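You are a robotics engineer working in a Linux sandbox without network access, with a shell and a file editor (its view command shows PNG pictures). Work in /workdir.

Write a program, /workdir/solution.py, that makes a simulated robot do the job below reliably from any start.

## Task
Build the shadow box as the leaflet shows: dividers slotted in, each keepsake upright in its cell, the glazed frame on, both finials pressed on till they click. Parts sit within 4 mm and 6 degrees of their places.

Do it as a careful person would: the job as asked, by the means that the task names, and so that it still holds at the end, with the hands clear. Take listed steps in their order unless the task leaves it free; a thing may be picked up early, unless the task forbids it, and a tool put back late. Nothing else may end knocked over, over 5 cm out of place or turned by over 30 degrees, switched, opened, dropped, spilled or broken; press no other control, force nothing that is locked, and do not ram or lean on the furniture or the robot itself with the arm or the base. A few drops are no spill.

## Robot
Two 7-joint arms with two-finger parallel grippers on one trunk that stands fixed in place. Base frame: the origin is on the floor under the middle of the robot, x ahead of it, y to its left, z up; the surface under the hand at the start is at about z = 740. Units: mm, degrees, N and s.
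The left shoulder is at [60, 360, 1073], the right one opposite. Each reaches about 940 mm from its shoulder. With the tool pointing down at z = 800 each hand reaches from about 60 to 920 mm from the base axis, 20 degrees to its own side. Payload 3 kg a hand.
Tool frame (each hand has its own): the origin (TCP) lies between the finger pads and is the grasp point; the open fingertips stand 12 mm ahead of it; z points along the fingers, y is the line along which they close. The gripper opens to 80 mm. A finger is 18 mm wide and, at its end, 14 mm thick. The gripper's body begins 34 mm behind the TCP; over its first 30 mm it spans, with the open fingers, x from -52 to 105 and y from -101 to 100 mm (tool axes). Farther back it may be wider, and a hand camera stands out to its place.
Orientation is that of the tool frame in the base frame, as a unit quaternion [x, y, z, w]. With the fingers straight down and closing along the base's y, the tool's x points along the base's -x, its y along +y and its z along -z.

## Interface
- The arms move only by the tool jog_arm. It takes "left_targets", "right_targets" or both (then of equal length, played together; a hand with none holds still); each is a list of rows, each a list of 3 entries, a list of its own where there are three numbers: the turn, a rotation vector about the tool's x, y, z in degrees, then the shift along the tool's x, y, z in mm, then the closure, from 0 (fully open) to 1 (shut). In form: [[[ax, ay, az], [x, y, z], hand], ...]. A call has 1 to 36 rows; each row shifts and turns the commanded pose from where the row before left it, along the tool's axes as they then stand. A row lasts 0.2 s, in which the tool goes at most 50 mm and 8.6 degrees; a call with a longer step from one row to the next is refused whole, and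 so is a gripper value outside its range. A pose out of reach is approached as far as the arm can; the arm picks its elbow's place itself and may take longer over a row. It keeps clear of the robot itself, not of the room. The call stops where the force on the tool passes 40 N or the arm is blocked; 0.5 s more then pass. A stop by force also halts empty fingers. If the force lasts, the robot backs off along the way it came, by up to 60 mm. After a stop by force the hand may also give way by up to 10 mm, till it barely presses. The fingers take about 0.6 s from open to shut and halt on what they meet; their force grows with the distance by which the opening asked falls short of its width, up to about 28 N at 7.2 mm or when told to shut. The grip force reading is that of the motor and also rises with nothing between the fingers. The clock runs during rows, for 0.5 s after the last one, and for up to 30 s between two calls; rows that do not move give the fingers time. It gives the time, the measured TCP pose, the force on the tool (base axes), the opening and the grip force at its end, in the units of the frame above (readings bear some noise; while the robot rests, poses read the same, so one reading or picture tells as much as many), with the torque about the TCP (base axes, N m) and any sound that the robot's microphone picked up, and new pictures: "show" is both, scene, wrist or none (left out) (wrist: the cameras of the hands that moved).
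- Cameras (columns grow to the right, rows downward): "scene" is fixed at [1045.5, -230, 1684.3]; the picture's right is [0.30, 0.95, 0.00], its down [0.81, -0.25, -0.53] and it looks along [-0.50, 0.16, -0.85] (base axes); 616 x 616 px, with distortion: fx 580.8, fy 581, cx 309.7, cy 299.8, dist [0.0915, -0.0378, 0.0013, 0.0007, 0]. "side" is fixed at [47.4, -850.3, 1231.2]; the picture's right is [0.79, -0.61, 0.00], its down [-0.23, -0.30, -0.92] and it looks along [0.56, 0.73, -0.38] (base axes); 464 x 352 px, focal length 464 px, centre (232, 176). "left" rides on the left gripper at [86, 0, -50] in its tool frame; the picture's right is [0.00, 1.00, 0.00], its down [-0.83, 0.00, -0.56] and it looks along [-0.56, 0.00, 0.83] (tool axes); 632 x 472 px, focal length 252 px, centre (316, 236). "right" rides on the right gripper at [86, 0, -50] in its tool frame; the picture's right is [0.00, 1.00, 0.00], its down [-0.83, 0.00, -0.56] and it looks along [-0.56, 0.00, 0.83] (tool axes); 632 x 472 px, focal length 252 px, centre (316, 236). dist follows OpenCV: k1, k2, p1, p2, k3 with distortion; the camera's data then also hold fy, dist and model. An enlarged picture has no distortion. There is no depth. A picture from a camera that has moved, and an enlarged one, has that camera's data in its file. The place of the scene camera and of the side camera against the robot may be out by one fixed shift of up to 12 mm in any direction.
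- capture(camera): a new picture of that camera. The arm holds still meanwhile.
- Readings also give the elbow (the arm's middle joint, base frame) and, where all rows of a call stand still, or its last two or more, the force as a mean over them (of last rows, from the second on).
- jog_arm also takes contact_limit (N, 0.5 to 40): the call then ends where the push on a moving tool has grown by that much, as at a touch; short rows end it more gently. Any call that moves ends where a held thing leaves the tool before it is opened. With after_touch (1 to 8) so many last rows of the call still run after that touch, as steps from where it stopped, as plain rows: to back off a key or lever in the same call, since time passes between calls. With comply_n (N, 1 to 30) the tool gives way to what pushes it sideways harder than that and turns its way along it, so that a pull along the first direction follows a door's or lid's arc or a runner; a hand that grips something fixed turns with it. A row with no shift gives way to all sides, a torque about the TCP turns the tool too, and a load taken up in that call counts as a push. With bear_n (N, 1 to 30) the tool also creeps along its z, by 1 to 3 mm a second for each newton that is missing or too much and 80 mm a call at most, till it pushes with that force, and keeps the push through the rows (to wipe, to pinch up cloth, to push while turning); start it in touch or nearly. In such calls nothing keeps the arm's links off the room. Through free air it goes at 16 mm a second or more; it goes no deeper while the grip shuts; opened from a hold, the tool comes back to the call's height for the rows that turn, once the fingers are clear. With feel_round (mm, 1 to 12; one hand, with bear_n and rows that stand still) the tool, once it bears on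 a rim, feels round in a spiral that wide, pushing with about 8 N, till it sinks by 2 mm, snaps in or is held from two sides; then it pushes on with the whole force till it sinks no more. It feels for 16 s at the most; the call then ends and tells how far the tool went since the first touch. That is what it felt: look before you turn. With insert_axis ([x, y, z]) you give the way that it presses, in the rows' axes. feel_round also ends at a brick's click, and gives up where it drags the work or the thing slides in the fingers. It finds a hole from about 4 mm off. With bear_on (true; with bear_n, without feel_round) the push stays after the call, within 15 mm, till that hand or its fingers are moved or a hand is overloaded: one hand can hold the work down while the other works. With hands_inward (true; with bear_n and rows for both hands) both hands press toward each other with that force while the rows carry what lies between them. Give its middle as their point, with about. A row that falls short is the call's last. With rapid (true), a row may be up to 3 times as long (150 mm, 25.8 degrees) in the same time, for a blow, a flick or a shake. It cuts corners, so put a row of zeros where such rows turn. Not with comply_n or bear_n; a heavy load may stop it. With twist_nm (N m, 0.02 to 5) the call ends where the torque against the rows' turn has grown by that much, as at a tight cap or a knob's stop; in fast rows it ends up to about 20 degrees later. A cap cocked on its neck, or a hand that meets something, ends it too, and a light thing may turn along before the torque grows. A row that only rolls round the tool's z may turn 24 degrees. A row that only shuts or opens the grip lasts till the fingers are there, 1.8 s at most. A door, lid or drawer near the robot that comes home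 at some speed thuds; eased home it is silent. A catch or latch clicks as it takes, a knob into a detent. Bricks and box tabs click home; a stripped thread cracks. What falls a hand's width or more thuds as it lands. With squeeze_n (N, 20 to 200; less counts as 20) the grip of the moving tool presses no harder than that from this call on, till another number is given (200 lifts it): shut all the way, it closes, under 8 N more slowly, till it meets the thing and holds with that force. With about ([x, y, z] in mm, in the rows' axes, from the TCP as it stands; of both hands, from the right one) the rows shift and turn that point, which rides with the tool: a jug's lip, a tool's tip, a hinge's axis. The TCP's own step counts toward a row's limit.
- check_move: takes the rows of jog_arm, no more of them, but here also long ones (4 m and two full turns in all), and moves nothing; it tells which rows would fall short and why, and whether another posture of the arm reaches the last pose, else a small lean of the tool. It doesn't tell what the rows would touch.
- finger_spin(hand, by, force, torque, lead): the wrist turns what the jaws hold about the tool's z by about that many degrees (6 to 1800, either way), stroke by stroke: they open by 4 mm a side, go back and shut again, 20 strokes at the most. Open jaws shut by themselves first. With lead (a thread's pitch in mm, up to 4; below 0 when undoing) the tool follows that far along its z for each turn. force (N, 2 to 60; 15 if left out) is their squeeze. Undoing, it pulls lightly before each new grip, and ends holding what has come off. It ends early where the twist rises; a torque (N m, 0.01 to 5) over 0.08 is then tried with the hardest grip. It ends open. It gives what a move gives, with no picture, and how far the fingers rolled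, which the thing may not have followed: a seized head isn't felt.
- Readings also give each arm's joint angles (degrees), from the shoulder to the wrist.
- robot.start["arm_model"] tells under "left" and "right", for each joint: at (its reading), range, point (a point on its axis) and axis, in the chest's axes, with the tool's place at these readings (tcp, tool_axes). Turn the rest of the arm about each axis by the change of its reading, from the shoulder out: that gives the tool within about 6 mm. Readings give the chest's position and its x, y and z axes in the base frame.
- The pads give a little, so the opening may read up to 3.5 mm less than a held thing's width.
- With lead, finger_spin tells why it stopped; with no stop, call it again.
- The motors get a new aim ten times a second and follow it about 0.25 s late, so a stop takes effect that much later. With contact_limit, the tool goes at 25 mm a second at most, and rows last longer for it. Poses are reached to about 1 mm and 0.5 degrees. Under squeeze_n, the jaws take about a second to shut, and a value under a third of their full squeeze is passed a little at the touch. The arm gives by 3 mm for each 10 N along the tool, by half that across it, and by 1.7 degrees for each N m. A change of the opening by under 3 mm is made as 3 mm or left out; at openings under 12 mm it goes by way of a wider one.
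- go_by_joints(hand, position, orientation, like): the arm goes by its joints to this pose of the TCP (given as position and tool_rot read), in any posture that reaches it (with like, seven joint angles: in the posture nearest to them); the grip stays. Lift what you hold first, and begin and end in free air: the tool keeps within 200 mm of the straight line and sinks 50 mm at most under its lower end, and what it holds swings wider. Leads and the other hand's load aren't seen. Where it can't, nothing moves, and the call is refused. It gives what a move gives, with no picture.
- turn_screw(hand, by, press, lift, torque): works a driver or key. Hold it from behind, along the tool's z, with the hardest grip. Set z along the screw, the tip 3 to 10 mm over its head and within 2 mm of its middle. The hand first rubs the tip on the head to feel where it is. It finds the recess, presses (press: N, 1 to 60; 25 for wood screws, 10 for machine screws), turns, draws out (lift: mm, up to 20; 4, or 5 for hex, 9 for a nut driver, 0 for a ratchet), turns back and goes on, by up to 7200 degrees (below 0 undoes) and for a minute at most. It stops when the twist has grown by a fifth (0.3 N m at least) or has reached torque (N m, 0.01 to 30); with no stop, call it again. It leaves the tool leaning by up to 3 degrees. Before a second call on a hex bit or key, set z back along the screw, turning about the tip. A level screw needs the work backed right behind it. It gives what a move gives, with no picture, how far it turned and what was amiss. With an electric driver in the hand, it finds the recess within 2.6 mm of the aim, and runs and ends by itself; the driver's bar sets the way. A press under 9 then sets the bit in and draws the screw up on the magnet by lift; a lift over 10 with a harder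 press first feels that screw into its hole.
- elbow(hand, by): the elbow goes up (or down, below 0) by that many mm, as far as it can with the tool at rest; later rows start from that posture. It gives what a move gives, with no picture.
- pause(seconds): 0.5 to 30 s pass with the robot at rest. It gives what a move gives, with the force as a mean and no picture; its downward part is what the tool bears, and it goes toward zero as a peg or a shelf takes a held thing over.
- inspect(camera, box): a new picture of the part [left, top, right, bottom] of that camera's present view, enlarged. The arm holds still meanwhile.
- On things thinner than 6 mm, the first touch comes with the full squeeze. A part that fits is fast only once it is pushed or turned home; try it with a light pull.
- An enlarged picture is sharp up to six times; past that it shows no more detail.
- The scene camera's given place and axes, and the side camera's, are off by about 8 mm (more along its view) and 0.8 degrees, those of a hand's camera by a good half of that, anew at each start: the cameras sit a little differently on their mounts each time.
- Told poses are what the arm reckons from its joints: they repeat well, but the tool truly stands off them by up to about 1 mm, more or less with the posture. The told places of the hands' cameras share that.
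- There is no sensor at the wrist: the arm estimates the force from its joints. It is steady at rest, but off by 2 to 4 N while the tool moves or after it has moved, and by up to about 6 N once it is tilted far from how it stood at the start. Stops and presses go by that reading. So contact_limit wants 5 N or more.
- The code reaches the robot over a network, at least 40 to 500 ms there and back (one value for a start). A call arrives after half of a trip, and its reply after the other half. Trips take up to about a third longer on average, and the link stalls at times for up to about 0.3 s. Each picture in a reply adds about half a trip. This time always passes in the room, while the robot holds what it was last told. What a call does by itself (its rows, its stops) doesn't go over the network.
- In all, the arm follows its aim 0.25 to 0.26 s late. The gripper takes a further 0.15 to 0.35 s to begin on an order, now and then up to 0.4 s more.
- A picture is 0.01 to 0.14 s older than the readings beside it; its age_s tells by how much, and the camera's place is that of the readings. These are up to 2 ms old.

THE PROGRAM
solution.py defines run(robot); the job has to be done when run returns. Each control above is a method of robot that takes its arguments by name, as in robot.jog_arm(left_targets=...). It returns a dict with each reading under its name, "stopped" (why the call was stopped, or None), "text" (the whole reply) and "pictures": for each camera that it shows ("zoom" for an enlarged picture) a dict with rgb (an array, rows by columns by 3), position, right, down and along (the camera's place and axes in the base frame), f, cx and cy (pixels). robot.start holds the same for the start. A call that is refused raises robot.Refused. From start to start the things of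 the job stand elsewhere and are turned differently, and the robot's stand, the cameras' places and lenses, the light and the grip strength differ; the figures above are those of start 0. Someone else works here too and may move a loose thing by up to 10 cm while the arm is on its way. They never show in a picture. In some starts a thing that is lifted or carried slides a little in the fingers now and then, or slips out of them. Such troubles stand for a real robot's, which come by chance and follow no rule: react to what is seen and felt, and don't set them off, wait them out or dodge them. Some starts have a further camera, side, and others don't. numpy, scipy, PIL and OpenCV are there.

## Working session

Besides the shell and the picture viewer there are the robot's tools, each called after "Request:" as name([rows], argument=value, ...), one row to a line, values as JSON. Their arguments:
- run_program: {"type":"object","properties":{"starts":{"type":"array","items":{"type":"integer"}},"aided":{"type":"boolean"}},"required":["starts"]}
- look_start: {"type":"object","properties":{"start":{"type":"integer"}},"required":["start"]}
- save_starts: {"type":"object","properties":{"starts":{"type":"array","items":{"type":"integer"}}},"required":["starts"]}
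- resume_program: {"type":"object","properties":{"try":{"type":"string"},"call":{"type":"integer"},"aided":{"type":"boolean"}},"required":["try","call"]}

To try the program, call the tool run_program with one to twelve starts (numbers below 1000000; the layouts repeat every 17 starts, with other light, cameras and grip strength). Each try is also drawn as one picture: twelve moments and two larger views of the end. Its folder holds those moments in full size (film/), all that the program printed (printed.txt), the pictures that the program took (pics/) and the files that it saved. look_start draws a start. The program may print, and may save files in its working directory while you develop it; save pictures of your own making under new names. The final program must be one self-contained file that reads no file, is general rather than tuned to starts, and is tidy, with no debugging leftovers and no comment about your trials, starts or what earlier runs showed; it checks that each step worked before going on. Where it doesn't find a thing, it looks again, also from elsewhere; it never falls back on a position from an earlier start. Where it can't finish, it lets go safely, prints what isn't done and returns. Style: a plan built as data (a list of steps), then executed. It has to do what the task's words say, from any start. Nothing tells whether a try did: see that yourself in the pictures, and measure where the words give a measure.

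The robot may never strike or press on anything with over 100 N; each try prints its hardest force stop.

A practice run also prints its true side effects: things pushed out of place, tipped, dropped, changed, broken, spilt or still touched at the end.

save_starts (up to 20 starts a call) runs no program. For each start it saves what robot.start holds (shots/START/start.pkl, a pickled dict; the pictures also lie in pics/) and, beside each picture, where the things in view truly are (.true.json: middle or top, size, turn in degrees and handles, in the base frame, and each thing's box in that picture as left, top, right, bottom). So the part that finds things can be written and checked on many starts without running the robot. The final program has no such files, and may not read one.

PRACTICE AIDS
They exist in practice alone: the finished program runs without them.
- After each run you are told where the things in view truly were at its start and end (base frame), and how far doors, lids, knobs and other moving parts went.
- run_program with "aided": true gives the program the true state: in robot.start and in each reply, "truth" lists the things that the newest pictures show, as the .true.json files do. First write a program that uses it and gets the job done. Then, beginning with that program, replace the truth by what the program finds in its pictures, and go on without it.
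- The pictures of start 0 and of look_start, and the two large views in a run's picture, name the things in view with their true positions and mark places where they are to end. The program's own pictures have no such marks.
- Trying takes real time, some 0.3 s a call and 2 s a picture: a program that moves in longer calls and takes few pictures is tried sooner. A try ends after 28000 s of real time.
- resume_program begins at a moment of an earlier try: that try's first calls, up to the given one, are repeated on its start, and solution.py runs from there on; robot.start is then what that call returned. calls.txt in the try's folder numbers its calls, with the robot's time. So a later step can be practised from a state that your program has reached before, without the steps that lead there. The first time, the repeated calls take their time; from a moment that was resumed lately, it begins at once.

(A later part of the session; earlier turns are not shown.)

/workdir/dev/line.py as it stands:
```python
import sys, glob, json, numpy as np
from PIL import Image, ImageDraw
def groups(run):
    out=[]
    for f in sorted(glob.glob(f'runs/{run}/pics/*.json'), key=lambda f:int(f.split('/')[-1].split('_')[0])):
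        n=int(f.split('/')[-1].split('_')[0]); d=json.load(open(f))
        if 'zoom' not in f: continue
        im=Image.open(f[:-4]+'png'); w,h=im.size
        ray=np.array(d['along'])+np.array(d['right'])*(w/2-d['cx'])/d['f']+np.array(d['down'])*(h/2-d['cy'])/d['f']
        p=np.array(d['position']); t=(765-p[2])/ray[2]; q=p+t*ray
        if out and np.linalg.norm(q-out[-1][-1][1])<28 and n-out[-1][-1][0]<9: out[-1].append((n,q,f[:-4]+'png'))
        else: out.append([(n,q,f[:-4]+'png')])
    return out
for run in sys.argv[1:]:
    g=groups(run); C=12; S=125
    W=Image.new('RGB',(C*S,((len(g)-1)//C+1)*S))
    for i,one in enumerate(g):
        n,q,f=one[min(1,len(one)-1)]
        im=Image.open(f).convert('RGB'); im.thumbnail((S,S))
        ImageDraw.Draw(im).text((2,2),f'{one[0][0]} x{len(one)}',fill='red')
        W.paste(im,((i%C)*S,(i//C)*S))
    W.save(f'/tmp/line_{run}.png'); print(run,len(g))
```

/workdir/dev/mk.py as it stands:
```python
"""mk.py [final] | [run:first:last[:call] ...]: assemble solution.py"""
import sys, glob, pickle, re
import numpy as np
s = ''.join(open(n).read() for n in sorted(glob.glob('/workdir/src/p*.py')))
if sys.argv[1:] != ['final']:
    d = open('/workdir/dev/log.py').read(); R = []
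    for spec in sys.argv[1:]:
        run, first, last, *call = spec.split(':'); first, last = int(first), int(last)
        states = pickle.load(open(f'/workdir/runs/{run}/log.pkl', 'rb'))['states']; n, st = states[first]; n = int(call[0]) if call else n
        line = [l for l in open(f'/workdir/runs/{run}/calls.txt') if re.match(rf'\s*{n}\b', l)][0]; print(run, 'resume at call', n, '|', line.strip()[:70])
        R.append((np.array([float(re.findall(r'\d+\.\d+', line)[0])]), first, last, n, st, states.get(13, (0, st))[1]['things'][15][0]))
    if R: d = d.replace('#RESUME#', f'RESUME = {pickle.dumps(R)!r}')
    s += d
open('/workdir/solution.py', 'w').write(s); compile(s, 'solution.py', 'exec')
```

Request:
run_program(starts=[233,223], aided=true)

```text
start 233: the program ran to its end; ended at 1307 s after 820 calls; force stops 0; side effects: none; picture: runs/074_start233/film.png
truly, at the start (base frame, mm): shadow box case middle [499.0, 0.0, 774.0], turned -90.0 degrees; long teal divider middle [494.0, 270.0, 766.0], turned -90.0 degrees; short yellow divider middle [562.0, 270.0, 766.0], turned -90.0 degrees; long teal divider middle [528.0, 270.0, 766.0], turned -90.0 degrees; short yellow divider middle [596.0, 270.0, 766.0], turned -90.0 degrees; red cotton reel middle [287.0, 45.0, 760.0], turned -84.0 degrees; white watch face middle [310.0, 122.0, 753.0], turned -96.0 degrees; tiny green ink bottle middle [507.0, 431.0, 756.0], turned 13.0 degrees; orange toadstool middle [373.0, 396.0, 761.0], turned 35.0 degrees; pink cast rose middle [308.0, -95.0, 757.0], turned -170.0 degrees; blue thimble middle [318.0, 263.0, 759.0], turned 176.0 degrees; gold cog middle [357.0, 314.0, 754.0], turned -165.0 degrees; purple china knob middle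 [411.0, 183.0, 759.0], turned -5.0 degrees; small brown nest middle [569.0, 403.0, 760.0], turned 20.0 degrees; glazed gold frame middle [510.0, -275.0, 754.0], turned -90.0 degrees; black finial middle [355.0, 0.0, 756.0], turned 108.0 degrees
truly, at the end (base frame, mm): shadow box case middle [500.0, 2.0, 774.0], turned -90.0 degrees; long teal divider middle [519.0, 2.0, 767.0], turned -90.0 degrees; short yellow divider middle [490.0, -31.0, 767.0], turned 0.0 degrees; long teal divider middle [461.0, 2.0, 767.0], turned -90.0 degrees; short yellow divider middle [491.0, 35.0, 767.0], turned -1.0 degrees; red cotton reel middle [549.0, 68.0, 766.0], turned -84.0 degrees; white watch face middle [548.0, 2.0, 759.0], turned -97.0 degrees; tiny green ink bottle middle [548.0, -64.0, 766.0], turned 87.0 degrees; orange toadstool middle [490.0, 68.0, 767.0], turned 71.0 degrees; pink cast rose middle [491.0, 2.0, 763.0], turned -134.0 degrees; blue thimble middle [489.0, -64.0, 765.0], turned -167.0 degrees; gold cog middle [433.0, 68.0, 760.0], turned -165.0 degrees; purple china knob middle [432.0, 2.0, 765.0], turned 30.0 degrees; small brown nest middle [431.0, -63.0, 766.0], turned 19.0 degrees; glazed gold frame middle [491.0, 3.0, 788.0], turned -90.0 degrees; black finial middle [490.0, -101.0, 803.0], turned 107.0 degrees
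1406s cpu 108s n 820 FINAL

start 223: the program ran to its end; ended at 1353 s after 857 calls; force stops 0; side effects: none; picture: runs/074_start223/film.png
truly, at the start (base frame, mm): shadow box case middle [599.0, 0.0, 774.0], turned -90.0 degrees; long teal divider middle [594.0, 270.0, 766.0], turned -90.0 degrees; short yellow divider middle [662.0, 270.0, 766.0], turned -90.0 degrees; long teal divider middle [628.0, 270.0, 766.0], turned -90.0 degrees; short yellow divider middle [696.0, 270.0, 766.0], turned -90.0 degrees; red cotton reel middle [404.0, -351.0, 760.0], turned -147.0 degrees; white watch face middle [506.0, 202.0, 753.0], turned 19.0 degrees; tiny green ink bottle middle [416.0, -81.0, 760.0], turned 164.0 degrees; orange toadstool middle [456.0, 298.0, 761.0], turned -46.0 degrees; pink cast rose middle [375.0, 9.0, 753.0], turned 77.0 degrees; blue thimble middle [372.0, 206.0, 751.0], turned -144.0 degrees; gold cog middle [440.0, 70.0, 754.0], turned -90.0 degrees; purple china knob middle [468.0, -182.0, 759.0], turned -120.0 degrees; small brown nest middle [373.0, 139.0, 756.0], turned -34.0 degrees; glazed gold frame middle [610.0, -275.0, 754.0], turned -90.0 degrees; black finial middle [437.0, -275.0, 756.0], turned 143.0 degrees
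truly, at the end (base frame, mm): shadow box case middle [599.0, -4.0, 774.0], turned -88.0 degrees; long teal divider middle [560.0, -5.0, 767.0], turned -88.0 degrees; short yellow divider middle [590.0, -38.0, 767.0], turned 2.0 degrees; long teal divider middle [618.0, -3.0, 767.0], turned -88.0 degrees; short yellow divider middle [589.0, 29.0, 767.0], turned 2.0 degrees; red cotton reel middle [646.0, 63.0, 766.0], turned -144.0 degrees; white watch face middle [647.0, -4.0, 759.0], turned 20.0 degrees; tiny green ink bottle middle [650.0, -69.0, 766.0], turned 167.0 degrees; orange toadstool middle [587.0, 62.0, 767.0], turned -79.0 degrees; pink cast rose middle [591.0, -6.0, 763.0], turned 42.0 degrees; blue thimble middle [590.0, -71.0, 765.0], turned -178.0 degrees; gold cog middle [528.0, 59.0, 760.0], turned -88.0 degrees; purple china knob middle [531.0, -7.0, 765.0], turned -153.0 degrees; small brown nest middle [535.0, -73.0, 766.0], turned -30.0 degrees; glazed gold frame middle [589.0, -5.0, 788.0], turned -87.0 degrees; black finial middle [586.0, 99.0, 803.0], turned 158.0 degrees
1405s cpu 114s n 857 FINAL ; 216:fingers met something on their way to sh
```

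```bash
cd /workdir; grep -c "edges case" runs/074_start2*/log.txt; grep "assign case\|SETBACK\|FINAL" runs/074_start233/log.txt runs/074_start223/log.txt | cut -c1-160; python dev/line.py 074_start233 2>&1 | tail -3
```

```text
runs/074_start223/log.txt:74
runs/074_start233/log.txt:75
runs/074_start233/log.txt:[820] FINAL long divider [-0.5 -0.  -0.5] 0
runs/074_start233/log.txt:[820] FINAL long divider [-0.5  0.  -0.5] 0
runs/074_start233/log.txt:[820] FINAL short divider [-0.5  0.  -0.5] 0
runs/074_start233/log.txt:[820] FINAL short divider [ 0.5  0.  -0.5] 0
runs/074_start233/log.txt:[820] FINAL ink bottle [-0.5  0.  -0.5] 0
runs/074_start233/log.txt:[820] FINAL watch face [-0.5 -0.  -0.5] 0
runs/074_start233/log.txt:[820] FINAL cotton reel [ 0.5  0.  -0.5] 0
runs/074_start233/log.txt:[820] FINAL thimble [-1.5  0.   0. ] 0
runs/074_start233/log.txt:[820] FINAL rose [0.5 0.  0.2] 0
runs/074_start233/log.txt:[820] FINAL toadstool [-0.5  0.   0. ] 0
runs/074_start233/log.txt:[820] FINAL nest [-1.5  1.   0. ] 0
runs/074_start233/log.txt:[820] FINAL china knob [-0.5  0.  -0.5] 0
runs/074_start233/log.txt:[820] FINAL cog [0.5 0.  0. ] 0
runs/074_start233/log.txt:[820] FINAL glazed frame [0.5 1.  0.2] 0
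runs/074_start233/log.txt:[820] FINAL finial [-0.5  0.   0. ] 0
runs/074_start233/log.txt:[820] FINAL finial [  -0.5 -206.     0. ] 0
runs/074_start223/log.txt:[216]   SETBACK the fingers met something on their way to the short divider
runs/074_start223/log.txt:[857] FINAL long divider [-0.5  0.3 -0.5] 0
runs/074_start223/log.txt:[857] FINAL long divider [-0.5  0.3 -0.5] 0
runs/074_start223/log.txt:[857] FINAL short divider [-0.7 -0.7 -0.5] 0
runs/074_start223/log.txt:[857] FINAL short divider [ 0.6  0.4 -0.5] 0
runs/074_start223/log.txt:[857] FINAL ink bottle [ 0.2 -0.7 -0.5] 0
runs/074_start223/log.txt:[857] FINAL watch face [-0.5 -1.7 -0.5] 0
runs/074_start223/log.txt:[857] FINAL cotton reel [ 0.8 -0.7 -0.5] 0
runs/074_start223/log.txt:[857] FINAL thimble [-1.8 -0.7  0. ] 0
runs/074_start223/log.txt:[857] FINAL rose [ 1.5 -1.7  0.2] 0
runs/074_start223/log.txt:[857] FINAL toadstool [-0.2  0.4  0. ] 0
runs/074_start223/log.txt:[857] FINAL nest [ 1.2 -0.7  0. ] 0
runs/074_start223/log.txt:[857] FINAL china knob [-0.5 -0.6 -0.5] 0
runs/074_start223/log.txt:[857] FINAL cog [-1.2 -0.6  0. ] 0
runs/074_start223/log.txt:[857] FINAL glazed frame [-0.5 -0.7  0.2] 0
runs/074_start223/log.txt:[857] FINAL finial [ -7.1 206.3   0. ] 0
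runs/074_start223/log.txt:[857] FINAL finial [0.1 0.4 0. ] 0
074_start233 122
```

View /workdir/runs/074_start233/film.png

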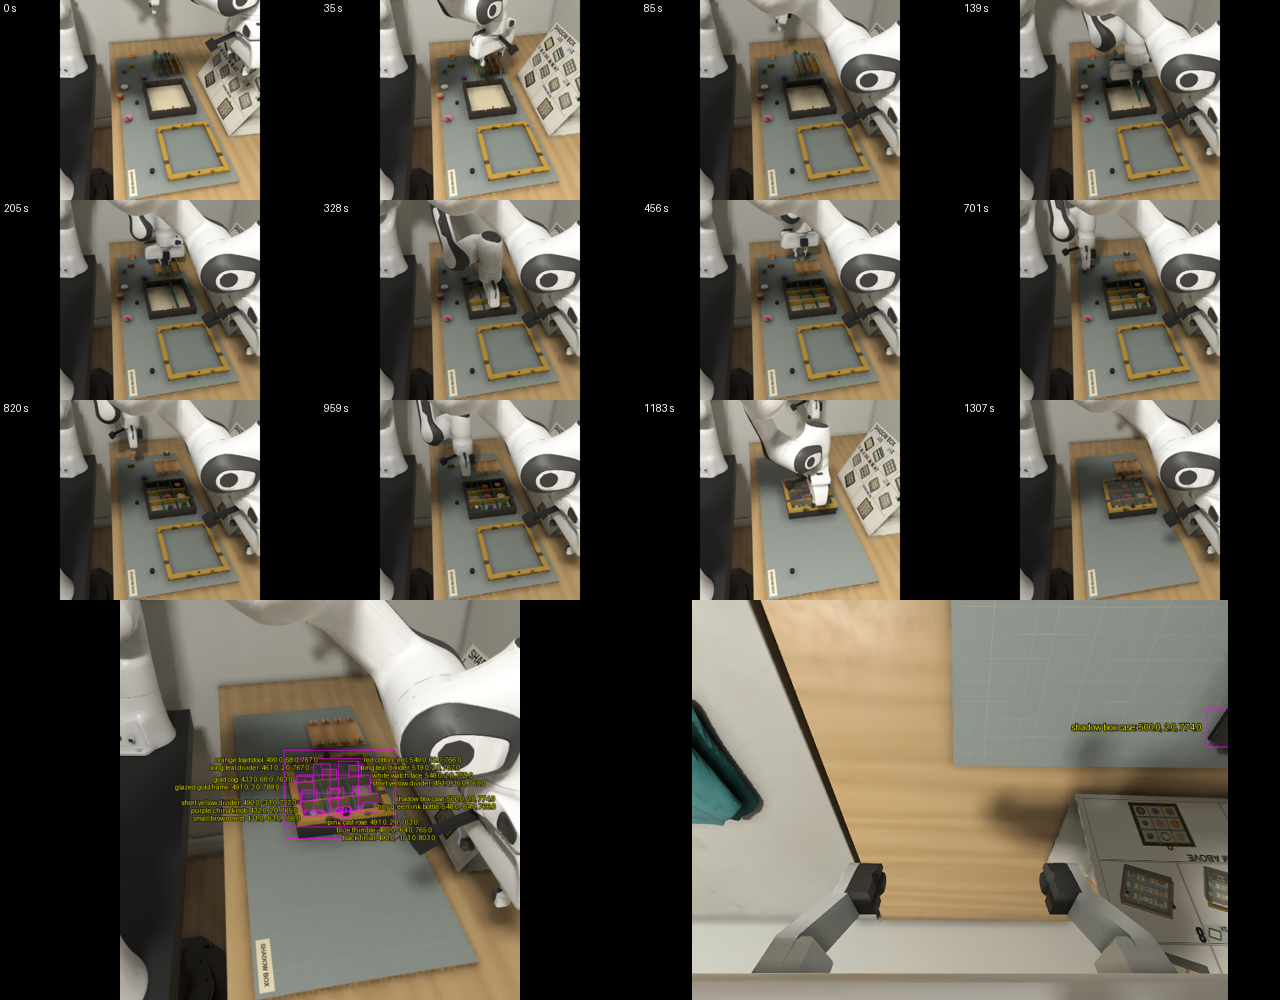

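```bash
cd /workdir; cat dev/line.py; python dev/line.py 074_start223; ls /tmp/line_074*; python dev/mk.py final; cp solution.py /tmp/new.py; python -m pyflakes solution.py 2>&1 | head; awk 'length>120' solution.py | wc -l; grep -n "print(\|open(\|truth" solution.py; grep -i "snap\|click" runs/074_start2*/log.txt | cut -c1-200
```

```text
import sys, glob, json, numpy as np
from PIL import Image, ImageDraw
def groups(run):
    out=[]
    for f in sorted(glob.glob(f'runs/{run}/pics/*.json'), key=lambda f:int(f.split('/')[-1].split('_')[0])):
        n=int(f.split('/')[-1].split('_')[0]); d=json.load(open(f))
        if 'zoom' not in f: continue
        im=Image.open(f[:-4]+'png'); w,h=im.size
        ray=np.array(d['along'])+np.array(d['right'])*(w/2-d['cx'])/d['f']+np.array(d['down'])*(h/2-d['cy'])/d['f']
        p=np.array(d['position']); t=(765-p[2])/ray[2]; q=p+t*ray
        if out and np.linalg.norm(q-out[-1][-1][1])<28 and n-out[-1][-1][0]<9: out[-1].append((n,q,f[:-4]+'png'))
        else: out.append([(n,q,f[:-4]+'png')])
    return out
for run in sys.argv[1:]:
    g=groups(run); C=12; S=125
    W=Image.new('RGB',(C*S,((len(g)-1)//C+1)*S))
    for i,one in enumerate(g):
        n,q,f=one[min(1,len(one)-1)]
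        im=Image.open(f).convert('RGB'); im.thumbnail((S,S))
        ImageDraw.Draw(im).text((2,2),f'{one[0][0]} x{len(one)}',fill='red')
        W.paste(im,((i%C)*S,(i//C)*S))
    W.save(f'/tmp/line_{run}.png'); print(run,len(g))
074_start223 116
/tmp/line_074_start223.png
/tmp/line_074_start233.png
python3.13: No module named pyflakes
0
1745:            print('A finial is on its peg and pressed hard, but no click was heard.')
2004:        print(f'Stopped: {trouble}. Not done:', '; '.join(map(str, builder.todo)))
2010:        print(f'The hands are not parked: {trouble}.')
runs/074_start223/log.txt:[791]       jog right {'bear_n': 20} [597.0, -106.4, 823.1] F [-4.9, -0.4, 20.3] w 0.0 ['heard: snap']
runs/074_start223/log.txt:[851]       jog left {'bear_n': 20} [585.3, 96.4, 823.4] F [-4.9, 1.6, 18.8] w 0.0 ['heard: snap']
runs/074_start233/log.txt:[759]       jog right {'bear_n': 20} [490.7, -99.3, 823.9] F [-5.4, -4.9, 20.7] w 0.0 ['heard: snap']
runs/074_start233/log.txt:[814]       jog left {'bear_n': 20} [492.2, 105.6, 823.1] F [-3.3, 1.7, 18.4] w 0.0 ['heard: snap']
```

Request:
run_program(starts=[243,244,245,246,247,248,249,250,251,252,253,254])

```text
start 243: the program ran to its end; ended at 1488 s after 822 calls; force stops 0; side effects: none; picture: runs/075_start243/film.png
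truly, at the start (base frame, mm): shadow box case middle [500.0, -50.0, 774.0], turned -90.0 degrees; long teal divider middle [494.0, 220.0, 766.0], turned -90.0 degrees; short yellow divider middle [562.0, 220.0, 766.0], turned -90.0 degrees; long teal divider middle [528.0, 220.0, 766.0], turned -90.0 degrees; short yellow divider middle [596.0, 220.0, 766.0], turned -90.0 degrees; red cotton reel middle [355.0, 113.0, 760.0], turned 80.0 degrees; white watch face middle [318.0, -64.0, 753.0], turned 73.0 degrees; tiny green ink bottle middle [288.0, 88.0, 760.0], turned -113.0 degrees; orange toadstool middle [454.0, 322.0, 761.0], turned 59.0 degrees; pink cast rose middle [278.0, -152.0, 754.0], turned 103.0 degrees; blue thimble middle [366.0, 316.0, 759.0], turned 175.0 degrees; gold cog middle [305.0, -309.0, 754.0], turned 174.0 degrees; purple china knob middle [315.0, 255.0, 759.0], turned 65.0 degrees; small brown nest middle [300.0, 175.0, 760.0], turned -56.0 degrees; glazed gold frame middle [510.0, -325.0, 754.0], turned -90.0 degrees; black finial middle [277.0, 30.0, 748.0], turned -26.0 degrees
truly, at the end (base frame, mm): shadow box case middle [502.0, -51.0, 774.0], turned -91.0 degrees; long teal divider middle [463.0, -50.0, 767.0], turned -91.0 degrees; short yellow divider middle [492.0, -84.0, 767.0], turned -1.0 degrees; long teal divider middle [522.0, -51.0, 767.0], turned -91.0 degrees; short yellow divider middle [492.0, -17.0, 767.0], turned -1.0 degrees; red cotton reel middle [551.0, 16.0, 766.0], turned 78.0 degrees; white watch face middle [550.0, -50.0, 759.0], turned 74.0 degrees; tiny green ink bottle middle [548.0, -117.0, 766.0], turned -112.0 degrees; orange toadstool middle [494.0, 16.0, 767.0], turned 95.0 degrees;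 pink cast rose middle [492.0, -50.0, 763.0], turned 140.0 degrees; blue thimble middle [491.0, -116.0, 765.0], turned -151.0 degrees; gold cog middle [435.0, 16.0, 760.0], turned 13.0 degrees; purple china knob middle [434.0, -50.0, 765.0], turned 100.0 degrees; small brown nest middle [433.0, -115.0, 766.0], turned -57.0 degrees; glazed gold frame middle [492.0, -50.0, 788.0], turned -91.0 degrees; black finial middle [493.0, 53.0, 803.0], turned -25.0 degrees

start 244: the program ran to its end; ended at 2080 s after 1450 calls; force stops 1, the hardest at 40 N; side effects: none; picture: runs/075_start244/film.png
truly, at the start (base frame, mm): shadow box case middle [500.0, -50.0, 774.0], turned -90.0 degrees; long teal divider middle [494.0, 220.0, 766.0], turned -90.0 degrees; short yellow divider middle [562.0, 220.0, 766.0], turned -90.0 degrees; long teal divider middle [528.0, 220.0, 766.0], turned -90.0 degrees; short yellow divider middle [596.0, 220.0, 766.0], turned -90.0 degrees; red cotton reel middle [315.0, -377.0, 760.0], turned 155.0 degrees; white watch face middle [455.0, 380.0, 750.0], turned -46.0 degrees; tiny green ink bottle middle [254.0, 222.0, 752.0], turned -26.0 degrees; orange toadstool middle [348.0, 338.0, 761.0], turned 159.0 degrees; pink cast rose middle [277.0, -116.0, 753.0], turned 162.0 degrees; blue thimble middle [577.0, 89.0, 759.0], turned 42.0 degrees; gold cog middle [318.0, -38.0, 754.0], turned 88.0 degrees; purple china knob middle [310.0, 124.0, 759.0], turned -148.0 degrees; small brown nest middle [367.0, 222.0, 760.0], turned -79.0 degrees; glazed gold frame middle [510.0, -325.0, 754.0], turned -90.0 degrees; black finial middle [368.0, -141.0, 756.0], turned -93.0 degrees
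truly, at the end (base frame, mm): shadow box case middle [499.0, -69.0, 774.0], turned -90.0 degrees; long teal divider middle [460.0, -69.0, 767.0], turned -90.0 degrees; short yellow divider middle [489.0, -102.0, 767.0], turned 0.0 degrees; long teal divider middle [518.0, -69.0, 767.0], turned -90.0 degrees; short yellow divider middle [489.0, -37.0, 767.0], turned 0.0 degrees; red cotton reel middle [315.0, -377.0, 760.0], turned 155.0 degrees; white watch face middle [518.0, 23.0, 787.0], turned 18.0 degrees; tiny green ink bottle middle [547.0, -133.0, 766.0], turned 17.0 degrees; orange toadstool middle [348.0, 338.0, 761.0], turned 159.0 degrees; pink cast rose middle [277.0, -115.0, 753.0], turned 162.0 degrees; blue thimble middle [577.0, 89.0, 759.0], turned 42.0 degrees; gold cog middle [318.0, -38.0, 754.0], turned 88.0 degrees; purple china knob middle [310.0, 124.0, 759.0], turned -148.0 degrees; small brown nest middle [367.0, 222.0, 760.0], turned -79.0 degrees; glazed gold frame middle [510.0, -325.0, 754.0], turned -90.0 degrees; black finial middle [368.0, -141.0, 756.0], turned -93.0 degrees
Stopped: the fingers missed the watch face. Not done: stand in the watch face at (0, 58); stand in the cotton reel at (-66, 58); stand in the thimble at (66, 0); stand in the rose at (0, 0); stand in the toadstool at (-66, 0); stand in the nest at (66, -58); stand in the china knob at (0, -58); stand in the cog at (-66, -58); lay on the glazed frame at (0, 0); press on the finial at (103, 0); press on the finial at (-103, 0)

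start 245: the program ran to its end; ended at 1444 s after 831 calls; force stops 0; side effects: none; picture: runs/075_start245/film.png
truly, at the start (base frame, mm): shadow box case middle [600.0, 0.0, 774.0], turned -90.0 degrees; long teal divider middle [594.0, 270.0, 766.0], turned -90.0 degrees; short yellow divider middle [662.0, 270.0, 766.0], turned -90.0 degrees; long teal divider middle [628.0, 270.0, 766.0], turned -90.0 degrees; short yellow divider middle [696.0, 270.0, 766.0], turned -90.0 degrees; red cotton reel middle [370.0, 57.0, 756.0], turned -87.0 degrees; white watch face middle [380.0, 293.0, 752.0], turned 73.0 degrees; tiny green ink bottle middle [418.0, 224.0, 760.0], turned -129.0 degrees; orange toadstool middle [433.0, 172.0, 761.0], turned 165.0 degrees; pink cast rose middle [386.0, -335.0, 757.0], turned 98.0 degrees; blue thimble middle [581.0, 446.0, 749.0], turned -1.0 degrees; gold cog middle [646.0, -167.0, 754.0], turned 123.0 degrees; purple china knob middle [510.0, -146.0, 759.0], turned -110.0 degrees; small brown nest middle [523.0, 155.0, 760.0], turned -89.0 degrees; glazed gold frame middle [649.0, -356.0, 754.0], turned -158.0 degrees; black finial middle [427.0, -181.0, 756.0], turned -141.0 degrees
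truly, at the end (base frame, mm): shadow box case middle [599.0, 2.0, 774.0], turned -91.0 degrees; long teal divider middle [561.0, 3.0, 767.0], turned -91.0 degrees; short yellow divider middle [589.0, -31.0, 767.0], turned -1.0 degrees; long teal divider middle [619.0, 2.0, 767.0], turned -91.0 degrees; short yellow divider middle [590.0, 36.0, 767.0], turned -1.0 degrees; red cotton reel middle [648.0, 67.0, 766.0], turned -88.0 degrees; white watch face middle [646.0, 0.0, 759.0], turned 108.0 degrees; tiny green ink bottle middle [646.0, -65.0, 766.0], turned -130.0 degrees; orange toadstool middle [590.0, 69.0, 767.0], turned -159.0 degrees; pink cast rose middle [590.0, 2.0, 763.0], turned 136.0 degrees; blue thimble middle [588.0, -64.0, 765.0], turned 147.0 degrees; gold cog middle [533.0, 69.0, 760.0], turned 122.0 degrees; purple china knob middle [531.0, 2.0, 765.0], turned -128.0 degrees; small brown nest middle [530.0, -63.0, 766.0], turned -89.0 degrees; glazed gold frame middle [590.0, 3.0, 788.0], turned -91.0 degrees; black finial middle [591.0, 105.0, 803.0], turned -139.0 degrees

start 246: the program ran to its end; ended at 1656 s after 994 calls; force stops 0; side effects: none; picture: runs/075_start246/film.png
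truly, at the start (base frame, mm): shadow box case middle [650.0, -50.0, 774.0], turned -90.0 degrees; long teal divider middle [644.0, 220.0, 766.0], turned -90.0 degrees; short yellow divider middle [712.0, 220.0, 766.0], turned -90.0 degrees; long teal divider middle [678.0, 220.0, 766.0], turned -90.0 degrees; short yellow divider middle [746.0, 220.0, 766.0], turned -90.0 degrees; red cotton reel middle [426.0, 29.0, 758.0], turned -137.0 degrees; white watch face middle [541.0, 235.0, 753.0], turned 14.0 degrees; tiny green ink bottle middle [466.0, 187.0, 760.0], turned -132.0 degrees; orange toadstool middle [497.0, 108.0, 761.0], turned -108.0 degrees; pink cast rose middle [436.0, -288.0, 757.0], turned -119.0 degrees; blue thimble middle [457.0, 273.0, 759.0], turned -120.0 degrees; gold cog middle [419.0, -114.0, 750.0], turned 152.0 degrees; purple china knob middle [447.0, -52.0, 759.0], turned -89.0 degrees; small brown nest middle [493.0, 326.0, 760.0], turned 117.0 degrees; glazed gold frame middle [638.0, -349.0, 754.0], turned -4.0 degrees; black finial middle [425.0, -336.0, 748.0], turned 60.0 degrees
truly, at the end (base frame, mm): shadow box case middle [649.0, -48.0, 774.0], turned -91.0 degrees; long teal divider middle [611.0, -47.0, 767.0], turned -91.0 degrees; short yellow divider middle [639.0, -81.0, 767.0], turned -1.0 degrees; long teal divider middle [669.0, -48.0, 767.0], turned -91.0 degrees; short yellow divider middle [641.0, -16.0, 767.0], turned -1.0 degrees; red cotton reel middle [698.0, 16.0, 766.0], turned -123.0 degrees; white watch face middle [698.0, -48.0, 759.0], turned 14.0 degrees; tiny green ink bottle middle [697.0, -113.0, 766.0], turned -135.0 degrees; orange toadstool middle [640.0, 18.0, 767.0], turned -81.0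 degrees; pink cast rose middle [641.0, -47.0, 763.0], turned -83.0 degrees; blue thimble middle [639.0, -113.0, 765.0], turned -85.0 degrees; gold cog middle [584.0, 16.0, 760.0], turned 153.0 degrees; purple china knob middle [582.0, -46.0, 765.0], turned -54.0 degrees; small brown nest middle [580.0, -112.0, 766.0], turned 115.0 degrees; glazed gold frame middle [641.0, -49.0, 788.0], turned 89.0 degrees; black finial middle [638.0, -151.0, 803.0], turned 69.0 degrees

start 247: the program ran to its end; ended at 1422 s after 847 calls; force stops 2, the hardest at 40 N; side effects: none; picture: runs/075_start247/film.png
truly, at the start (base frame, mm): shadow box case middle [649.0, 0.0, 774.0], turned -90.0 degrees; long teal divider middle [644.0, 270.0, 766.0], turned -90.0 degrees; short yellow divider middle [712.0, 270.0, 766.0], turned -90.0 degrees; long teal divider middle [678.0, 270.0, 766.0], turned -90.0 degrees; short yellow divider middle [746.0, 270.0, 766.0], turned -90.0 degrees; red cotton reel middle [490.0, -70.0, 760.0], turned -90.0 degrees; white watch face middle [501.0, 303.0, 753.0], turned 93.0 degrees; tiny green ink bottle middle [540.0, 395.0, 760.0], turned 80.0 degrees; orange toadstool middle [659.0, 403.0, 761.0], turned 79.0 degrees; pink cast rose middle [420.0, -25.0, 749.0], turned 149.0 degrees; blue thimble middle [422.0, 164.0, 751.0], turned -88.0 degrees; gold cog middle [444.0, 62.0, 754.0], turned 139.0 degrees; purple china knob middle [463.0, -167.0, 759.0], turned 104.0 degrees; small brown nest middle [481.0, 200.0, 760.0], turned 103.0 degrees; glazed gold frame middle [660.0, -275.0, 754.0], turned -90.0 degrees; black finial middle [613.0, -130.0, 756.0], turned 179.0 degrees
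truly, at the end (base frame, mm): shadow box case middle [646.0, 0.0, 774.0], turned -88.0 degrees; long teal divider middle [607.0, -1.0, 767.0], turned -88.0 degrees; short yellow divider middle [637.0, -34.0, 767.0], turned 2.0 degrees; long teal divider middle [665.0, 1.0, 767.0], turned -88.0 degrees; short yellow divider middle [636.0, 33.0, 767.0], turned 2.0 degrees; red cotton reel middle [692.0, 68.0, 766.0], turned -88.0 degrees; white watch face middle [694.0, 2.0, 759.0], turned 95.0 degrees; tiny green ink bottle middle [696.0, -65.0, 766.0], turned 82.0 degrees; orange toadstool middle [634.0, 66.0, 767.0], turned 45.0 degrees; pink cast rose middle [637.0, -2.0, 763.0], turned 116.0 degrees; blue thimble middle [639.0, -66.0, 765.0], turned -120.0 degrees; gold cog middle [576.0, 62.0, 760.0], turned 142.0 degrees; purple china knob middle [577.0, -2.0, 765.0], turned 72.0 degrees; small brown nest middle [581.0, -69.0, 766.0], turned 106.0 degrees; glazed gold frame middle [635.0, 1.0, 788.0], turned -88.0 degrees; black finial middle [640.0, -103.0, 803.0], turned 82.0 degrees

start 248: the program ran to its end; ended at 2053 s after 1287 calls; force stops 0; side effects: none; picture: runs/075_start248/film.png
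truly, at the start (base frame, mm): shadow box case middle [549.0, 0.0, 774.0], turned -90.0 degrees; long teal divider middle [544.0, 270.0, 766.0], turned -90.0 degrees; short yellow divider middle [612.0, 270.0, 766.0], turned -90.0 degrees; long teal divider middle [578.0, 270.0, 766.0], turned -90.0 degrees; short yellow divider middle [646.0, 270.0, 766.0], turned -90.0 degrees; red cotton reel middle [324.0, -238.0, 757.0], turned 108.0 degrees; white watch face middle [426.0, 231.0, 753.0], turned -76.0 degrees; tiny green ink bottle middle [398.0, 411.0, 760.0], turned -159.0 degrees; orange toadstool middle [405.0, 299.0, 761.0], turned 177.0 degrees; pink cast rose middle [414.0, -343.0, 757.0], turned -35.0 degrees; blue thimble middle [453.0, 360.0, 759.0], turned 41.0 degrees; gold cog middle [325.0, 46.0, 751.0], turned -32.0 degrees; purple china knob middle [408.0, 159.0, 759.0], turned -41.0 degrees; small brown nest middle [343.0, 301.0, 760.0], turned -34.0 degrees; glazed gold frame middle [560.0, -275.0, 754.0], turned -90.0 degrees; black finial middle [349.0, -327.0, 756.0], turned 26.0 degrees
truly, at the end (base frame, mm): shadow box case middle [548.0, 3.0, 774.0], turned -89.0 degrees; long teal divider middle [510.0, 3.0, 767.0], turned -89.0 degrees; short yellow divider middle [539.0, -30.0, 767.0], turned 1.0 degrees; long teal divider middle [567.0, 4.0, 767.0], turned -89.0 degrees; short yellow divider middle [538.0, 36.0, 767.0], turned 1.0 degrees; red cotton reel middle [594.0, 70.0, 766.0], turned 106.0 degrees; white watch face middle [597.0, 2.0, 759.0], turned -74.0 degrees; tiny green ink bottle middle [598.0, -62.0, 766.0], turned -158.0 degrees; orange toadstool middle [537.0, 66.0, 767.0], turned 141.0 degrees; pink cast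 rose middle [540.0, 2.0, 763.0], turned -69.0 degrees; blue thimble middle [540.0, -63.0, 765.0], turned 8.0 degrees; gold cog middle [480.0, 68.0, 760.0], turned -66.0 degrees; purple china knob middle [481.0, 2.0, 765.0], turned -75.0 degrees; small brown nest middle [482.0, -64.0, 766.0], turned -33.0 degrees; glazed gold frame middle [538.0, 4.0, 788.0], turned -89.0 degrees; black finial middle [537.0, 106.0, 803.0], turned 12.0 degrees

start 249: the program ran to its end; ended at 1371 s after 801 calls; force stops 0; side effects: none; picture: runs/075_start249/film.png
truly, at the start (base frame, mm): shadow box case middle [550.0, -50.0, 774.0], turned -90.0 degrees; long teal divider middle [544.0, 220.0, 766.0], turned -90.0 degrees; short yellow divider middle [612.0, 220.0, 766.0], turned -90.0 degrees; long teal divider middle [578.0, 220.0, 766.0], turned -90.0 degrees; short yellow divider middle [646.0, 220.0, 766.0], turned -90.0 degrees; red cotton reel middle [325.0, -267.0, 757.0], turned 97.0 degrees; white watch face middle [361.0, 153.0, 753.0], turned -153.0 degrees; tiny green ink bottle middle [391.0, -1.0, 760.0], turned -13.0 degrees; orange toadstool middle [521.0, 353.0, 761.0], turned -159.0 degrees; pink cast rose middle [343.0, -53.0, 757.0], turned -156.0 degrees; blue thimble middle [387.0, 284.0, 759.0], turned -58.0 degrees; gold cog middle [447.0, 169.0, 754.0], turned 52.0 degrees; purple china knob middle [337.0, 47.0, 759.0], turned 90.0 degrees; small brown nest middle [437.0, 336.0, 760.0], turned 109.0 degrees; glazed gold frame middle [560.0, -325.0, 754.0], turned -90.0 degrees; black finial middle [372.0, -147.0, 756.0], turned 91.0 degrees
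truly, at the end (base frame, mm): shadow box case middle [550.0, -49.0, 774.0], turned -89.0 degrees; long teal divider middle [569.0, -49.0, 767.0], turned -89.0 degrees; short yellow divider middle [541.0, -83.0, 767.0], turned 1.0 degrees; long teal divider middle [512.0, -50.0, 767.0], turned -89.0 degrees; short yellow divider middle [540.0, -16.0, 767.0], turned 1.0 degrees; red cotton reel middle [599.0, 18.0, 766.0], turned 99.0 degrees; white watch face middle [599.0, -48.0, 759.0], turned -155.0 degrees; tiny green ink bottle middle [598.0, -115.0, 766.0], turned -13.0 degrees; orange toadstool middle [539.0, 17.0, 767.0], turned 165.0 degrees; pink cast rose middle [541.0, -48.0, 763.0], turned 170.0 degrees; blue thimble middle [540.0, -115.0, 765.0], turned -93.0 degrees; gold cog middle [482.0, 15.0, 760.0], turned 53.0 degrees; purple china knob middle [482.0, -49.0, 765.0], turned 54.0 degrees; small brown nest middle [483.0, -115.0, 766.0], turned 109.0 degrees; glazed gold frame middle [540.0, -49.0, 788.0], turned -90.0 degrees; black finial middle [542.0, -153.0, 803.0], turned 89.0 degrees

start 250: the program ran to its end; ended at 1470 s after 841 calls; force stops 0; side effects: none; picture: runs/075_start250/film.png
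truly, at the start (base frame, mm): shadow box case middle [499.0, 0.0, 774.0], turned -90.0 degrees; long teal divider middle [494.0, 270.0, 766.0], turned -90.0 degrees; short yellow divider middle [562.0, 270.0, 766.0], turned -90.0 degrees; long teal divider middle [528.0, 270.0, 766.0], turned -90.0 degrees; short yellow divider middle [596.0, 270.0, 766.0], turned -90.0 degrees; red cotton reel middle [287.0, 45.0, 760.0], turned -84.0 degrees; white watch face middle [310.0, 122.0, 753.0], turned -96.0 degrees; tiny green ink bottle middle [507.0, 431.0, 756.0], turned 13.0 degrees; orange toadstool middle [373.0, 396.0, 761.0], turned 35.0 degrees; pink cast rose middle [308.0, -95.0, 757.0], turned -170.0 degrees; blue thimble middle [318.0, 263.0, 759.0], turned 176.0 degrees; gold cog middle [357.0, 314.0, 754.0], turned -165.0 degrees; purple china knob middle [411.0, 183.0, 759.0], turned -5.0 degrees; small brown nest middle [569.0, 403.0, 760.0], turned 20.0 degrees; glazed gold frame middle [510.0, -275.0, 754.0], turned -90.0 degrees; black finial middle [355.0, 0.0, 756.0], turned 108.0 degrees
truly, at the end (base frame, mm): shadow box case middle [499.0, -2.0, 774.0], turned -91.0 degrees; long teal divider middle [460.0, -1.0, 767.0], turned -90.0 degrees; short yellow divider middle [489.0, -35.0, 767.0], turned -1.0 degrees; long teal divider middle [519.0, -2.0, 767.0], turned -90.0 degrees; short yellow divider middle [490.0, 31.0, 767.0], turned -1.0 degrees; red cotton reel middle [547.0, 64.0, 766.0], turned -84.0 degrees; white watch face middle [547.0, -2.0, 759.0], turned -97.0 degrees; tiny green ink bottle middle [547.0, -69.0, 766.0], turned 86.0 degrees; orange toadstool middle [489.0, 64.0, 767.0], turned 70.0 degrees; pink cast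 rose middle [489.0, -1.0, 763.0], turned -128.0 degrees; blue thimble middle [487.0, -68.0, 765.0], turned -167.0 degrees; gold cog middle [431.0, 65.0, 760.0], turned -165.0 degrees; purple china knob middle [430.0, -1.0, 765.0], turned 29.0 degrees; small brown nest middle [431.0, -68.0, 766.0], turned 19.0 degrees; glazed gold frame middle [488.0, -1.0, 788.0], turned -90.0 degrees; black finial middle [488.0, -105.0, 803.0], turned 108.0 degrees

start 251: the program ran to its end; ended at 1339 s after 810 calls; force stops 0; side effects: none; picture: runs/075_start251/film.png
truly, at the start (base frame, mm): shadow box case middle [699.0, 0.0, 774.0], turned -90.0 degrees; long teal divider middle [694.0, 270.0, 766.0], turned -90.0 degrees; short yellow divider middle [762.0, 270.0, 766.0], turned -90.0 degrees; long teal divider middle [728.0, 270.0, 766.0], turned -90.0 degrees; short yellow divider middle [796.0, 270.0, 766.0], turned -90.0 degrees; red cotton reel middle [476.0, -135.0, 758.0], turned 108.0 degrees; white watch face middle [616.0, 162.0, 753.0], turned 162.0 degrees; tiny green ink bottle middle [577.0, 325.0, 760.0], turned -152.0 degrees; orange toadstool middle [638.0, 351.0, 761.0], turned 25.0 degrees; pink cast rose middle [476.0, -227.0, 753.0], turned 171.0 degrees; blue thimble middle [731.0, 412.0, 759.0], turned -4.0 degrees; gold cog middle [630.0, 244.0, 754.0], turned -176.0 degrees; purple china knob middle [640.0, -215.0, 759.0], turned -176.0 degrees; small brown nest middle [473.0, 111.0, 756.0], turned -85.0 degrees; glazed gold frame middle [717.0, -370.0, 754.0], turned 14.0 degrees; black finial middle [471.0, -46.0, 748.0], turned -2.0 degrees
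truly, at the end (base frame, mm): shadow box case middle [699.0, 0.0, 774.0], turned -90.0 degrees; long teal divider middle [662.0, 0.0, 767.0], turned -90.0 degrees; short yellow divider middle [690.0, -34.0, 767.0], turned 0.0 degrees; long teal divider middle [719.0, 0.0, 767.0], turned -90.0 degrees; short yellow divider middle [690.0, 33.0, 767.0], turned 0.0 degrees; red cotton reel middle [749.0, 65.0, 766.0], turned 109.0 degrees; white watch face middle [748.0, -1.0, 759.0], turned 162.0 degrees; tiny green ink bottle middle [747.0, -67.0, 766.0], turned -154.0 degrees; orange toadstool middle [690.0, 65.0, 767.0], turned 61.0 degrees; pink cast rose middle [690.0, 0.0, 763.0], turned -153.0 degrees; blue thimble middle [689.0, -67.0, 765.0], turned 32.0 degrees; gold cog middle [633.0, 65.0, 760.0], turned -176.0 degrees; purple china knob middle [632.0, -1.0, 765.0], turned -140.0 degrees; small brown nest middle [632.0, -66.0, 766.0], turned -85.0 degrees; glazed gold frame middle [690.0, -1.0, 788.0], turned 89.0 degrees; black finial middle [691.0, 103.0, 803.0], turned -13.0 degrees

start 252: the program ran to its end; ended at 1219 s after 792 calls; force stops 0; side effects: none; picture: runs/075_start252/film.png
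truly, at the start (base frame, mm): shadow box case middle [499.0, 0.0, 774.0], turned -90.0 degrees; long teal divider middle [494.0, 270.0, 766.0], turned -90.0 degrees; short yellow divider middle [562.0, 270.0, 766.0], turned -90.0 degrees; long teal divider middle [528.0, 270.0, 766.0], turned -90.0 degrees; short yellow divider middle [596.0, 270.0, 766.0], turned -90.0 degrees; red cotton reel middle [275.0, 45.0, 757.0], turned -97.0 degrees; white watch face middle [297.0, 174.0, 753.0], turned -135.0 degrees; tiny green ink bottle middle [345.0, 394.0, 760.0], turned -46.0 degrees; orange toadstool middle [573.0, 144.0, 761.0], turned -66.0 degrees; pink cast rose middle [289.0, -57.0, 757.0], turned -141.0 degrees; blue thimble middle [365.0, 66.0, 759.0], turned 123.0 degrees; gold cog middle [350.0, 256.0, 754.0], turned -130.0 degrees; purple china knob middle [423.0, 236.0, 759.0], turned -9.0 degrees; small brown nest middle [361.0, 177.0, 760.0], turned 180.0 degrees; glazed gold frame middle [510.0, -275.0, 754.0], turned -90.0 degrees; black finial middle [373.0, -228.0, 756.0], turned 16.0 degrees
truly, at the end (base frame, mm): shadow box case middle [500.0, 1.0, 774.0], turned -90.0 degrees; long teal divider middle [520.0, 1.0, 767.0], turned -90.0 degrees; short yellow divider middle [490.0, -33.0, 767.0], turned 0.0 degrees; long teal divider middle [462.0, 1.0, 767.0], turned -90.0 degrees; short yellow divider middle [491.0, 34.0, 767.0], turned 0.0 degrees; red cotton reel middle [549.0, 68.0, 766.0], turned -99.0 degrees; white watch face middle [548.0, 1.0, 759.0], turned -134.0 degrees; tiny green ink bottle middle [550.0, -65.0, 766.0], turned -45.0 degrees; orange toadstool middle [490.0, 67.0, 767.0], turned 23.0 degrees; pink cast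 rose middle [491.0, -1.0, 763.0], turned -175.0 degrees; blue thimble middle [492.0, -65.0, 765.0], turned 89.0 degrees; gold cog middle [432.0, 67.0, 760.0], turned -129.0 degrees; purple china knob middle [432.0, 1.0, 765.0], turned -49.0 degrees; small brown nest middle [433.0, -65.0, 766.0], turned 169.0 degrees; glazed gold frame middle [491.0, 1.0, 788.0], turned -90.0 degrees; black finial middle [491.0, -102.0, 803.0], turned 17.0 degrees

start 253: the program ran to its end; ended at 1278 s after 810 calls; force stops 1, the hardest at 40 N; side effects: none; picture: runs/075_start253/film.png
truly, at the start (base frame, mm): shadow box case middle [750.0, -50.0, 774.0], turned -90.0 degrees; long teal divider middle [744.0, 220.0, 766.0], turned -90.0 degrees; short yellow divider middle [812.0, 220.0, 766.0], turned -90.0 degrees; long teal divider middle [778.0, 220.0, 766.0], turned -90.0 degrees; short yellow divider middle [846.0, 220.0, 766.0], turned -90.0 degrees; red cotton reel middle [595.0, 133.0, 760.0], turned -78.0 degrees; white watch face middle [594.0, 308.0, 753.0], turned -47.0 degrees; tiny green ink bottle middle [522.0, 113.0, 756.0], turned 82.0 degrees; orange toadstool middle [580.0, 248.0, 761.0], turned -15.0 degrees; pink cast rose middle [605.0, 80.0, 757.0], turned -5.0 degrees; blue thimble middle [630.0, 249.0, 759.0], turned -50.0 degrees; gold cog middle [565.0, 4.0, 754.0], turned 45.0 degrees; purple china knob middle [521.0, -301.0, 755.0], turned -83.0 degrees; small brown nest middle [677.0, 302.0, 760.0], turned -86.0 degrees; glazed gold frame middle [741.0, -386.0, 754.0], turned -102.0 degrees; black finial middle [751.0, -186.0, 756.0], turned -179.0 degrees
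truly, at the end (base frame, mm): shadow box case middle [745.0, -50.0, 774.0], turned -92.0 degrees; long teal divider middle [707.0, -49.0, 767.0], turned -92.0 degrees; short yellow divider middle [735.0, -83.0, 767.0], turned -2.0 degrees; long teal divider middle [765.0, -51.0, 767.0], turned -92.0 degrees; short yellow divider middle [737.0, -16.0, 767.0], turned -2.0 degrees; red cotton reel middle [796.0, 14.0, 766.0], turned -80.0 degrees; white watch face middle [794.0, -53.0, 759.0], turned -14.0 degrees; tiny green ink bottle middle [792.0, -118.0, 766.0], turned 77.0 degrees; orange toadstool middle [739.0, 16.0, 767.0], turned 19.0 degrees; pink cast rose middle [735.0, -49.0, 763.0], turned 29.0 degrees; blue thimble middle [732.0, -116.0, 765.0], turned -70.0 degrees; gold cog middle [680.0, 19.0, 760.0], turned 43.0 degrees; purple china knob middle [679.0, -48.0, 765.0], turned -46.0 degrees; small brown nest middle [675.0, -113.0, 766.0], turned -88.0 degrees; glazed gold frame middle [735.0, -50.0, 788.0], turned -92.0 degrees; black finial middle [732.0, -153.0, 803.0], turned 90.0 degrees

start 254: the program ran to its end; ended at 1678 s after 1011 calls; force stops 1, the hardest at 40 N; side effects: none; picture: runs/075_start254/film.png
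truly, at the start (base frame, mm): shadow box case middle [750.0, 50.0, 774.0], turned -90.0 degrees; long teal divider middle [744.0, 320.0, 766.0], turned -90.0 degrees; short yellow divider middle [812.0, 320.0, 766.0], turned -90.0 degrees; long teal divider middle [778.0, 320.0, 766.0], turned -90.0 degrees; short yellow divider middle [846.0, 320.0, 766.0], turned -90.0 degrees; red cotton reel middle [543.0, 72.0, 760.0], turned 98.0 degrees; white watch face middle [600.0, 76.0, 753.0], turned -29.0 degrees; tiny green ink bottle middle [524.0, 158.0, 756.0], turned 84.0 degrees; orange toadstool middle [649.0, 528.0, 753.0], turned 1.0 degrees; pink cast rose middle [589.0, -260.0, 757.0], turned -127.0 degrees; blue thimble middle [693.0, 483.0, 751.0], turned -147.0 degrees; gold cog middle [530.0, 285.0, 752.0], turned 103.0 degrees; purple china knob middle [619.0, 275.0, 759.0], turned -149.0 degrees; small brown nest middle [633.0, 355.0, 760.0], turned 93.0 degrees; glazed gold frame middle [760.0, -225.0, 754.0], turned -90.0 degrees; black finial middle [587.0, -23.0, 756.0], turned -44.0 degrees
truly, at the end (base frame, mm): shadow box case middle [750.0, 52.0, 774.0], turned -91.0 degrees; long teal divider middle [712.0, 53.0, 767.0], turned -91.0 degrees; short yellow divider middle [741.0, 19.0, 767.0], turned -1.0 degrees; long teal divider middle [770.0, 51.0, 767.0], turned -91.0 degrees; short yellow divider middle [741.0, 85.0, 767.0], turned -1.0 degrees; red cotton reel middle [801.0, 116.0, 766.0], turned 97.0 degrees; white watch face middle [800.0, 54.0, 759.0], turned -34.0 degrees; tiny green ink bottle middle [799.0, -13.0, 766.0], turned 78.0 degrees; orange toadstool middle [742.0, 117.0, 767.0], turned 99.0 degrees; pink cast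 rose middle [741.0, 53.0, 763.0], turned -90.0 degrees; blue thimble middle [739.0, -14.0, 765.0], turned -94.0 degrees; gold cog middle [685.0, 119.0, 760.0], turned 106.0 degrees; purple china knob middle [682.0, 53.0, 765.0], turned -115.0 degrees; small brown nest middle [681.0, -13.0, 766.0], turned 92.0 degrees; glazed gold frame middle [741.0, 52.0, 788.0], turned -90.0 degrees; black finial middle [739.0, -51.0, 803.0], turned -42.0 degrees
```

```bash
cd /workdir; cp solution.py final_075.py; ls runs/075_start244 | head; cat dev/meas.py | head -40; python dev/line.py 075_start244; grep -n -i "stop\|heard\|thud" runs/075_start244/calls.txt | head -20; head -5 runs/075_start244/calls.txt
```

```text
calls.txt
film
film.png
pics
printed.txt
solution.py
import sys; sys.path.insert(0,'dev')
from fitcase import *
def rect(p,m,O,U,V,ur,vr,s,grid=5,gamma=.6):
    us=np.arange(ur[0],ur[1],1/s); vs=np.arange(vr[1],vr[0],-1/s)
    X=np.array(O,float)+us[None,:,None]*np.array(U,float)+vs[:,None,None]*np.array(V,float)
    uv=proj(p,m,X).astype('float32')
    im=cv2.remap(p['rgb'][:,:,::-1].copy(),uv[...,0],uv[...,1],cv2.INTER_CUBIC)
    im=(255*(im/255.)**gamma).astype('uint8')
    ov=im.copy()
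    for u in np.arange(math.ceil(ur[0]/grid)*grid,ur[1],grid):
        c=int(round((u-ur[0])*s)); cv2.line(ov,(c,0),(c,im.shape[0]),(255,0,0),1)
    for v in np.arange(math.ceil(vr[0]/grid)*grid,vr[1],grid):
        c=int(round((vr[1]-v)*s)); cv2.line(ov,(0,c),(im.shape[1],c),(255,0,0),1)
    im=cv2.addWeighted(im,.7,ov,.3,0)
    for u in np.arange(math.ceil(ur[0]/grid/2)*grid*2,ur[1],grid*2): cv2.putText(im,f'{u:g}',(int((u-ur[0])*s)-8,10),0,.35,(0,0,255),1)
    for v in np.arange(math.ceil(vr[0]/grid/2)*grid*2,vr[1],grid*2): cv2.putText(im,f'{v:g}',(0,int((vr[1]-v)*s)+4),0,.35,(0,0,255),1)
    return im
def stack(ims,cols):
    H=max(i.shape[0] for i in ims); W=max(i.shape[1] for i in ims)
    ims=[np.pad(i,((0,H-i.shape[0]),(0,W-i.shape[1]),(0,0))) for i in ims]
    while len(ims)%cols: ims.append(ims[0]*0)
    return np.vstack([np.hstack(ims[k:k+cols]) for k in range(0,len(ims),cols)])
075_start244 131
1 1.8 s jog_arm
2 3.4 s jog_arm
3 5.4 s jog_arm
4 5.5 s capture
5 8.4 s jog_arm
```

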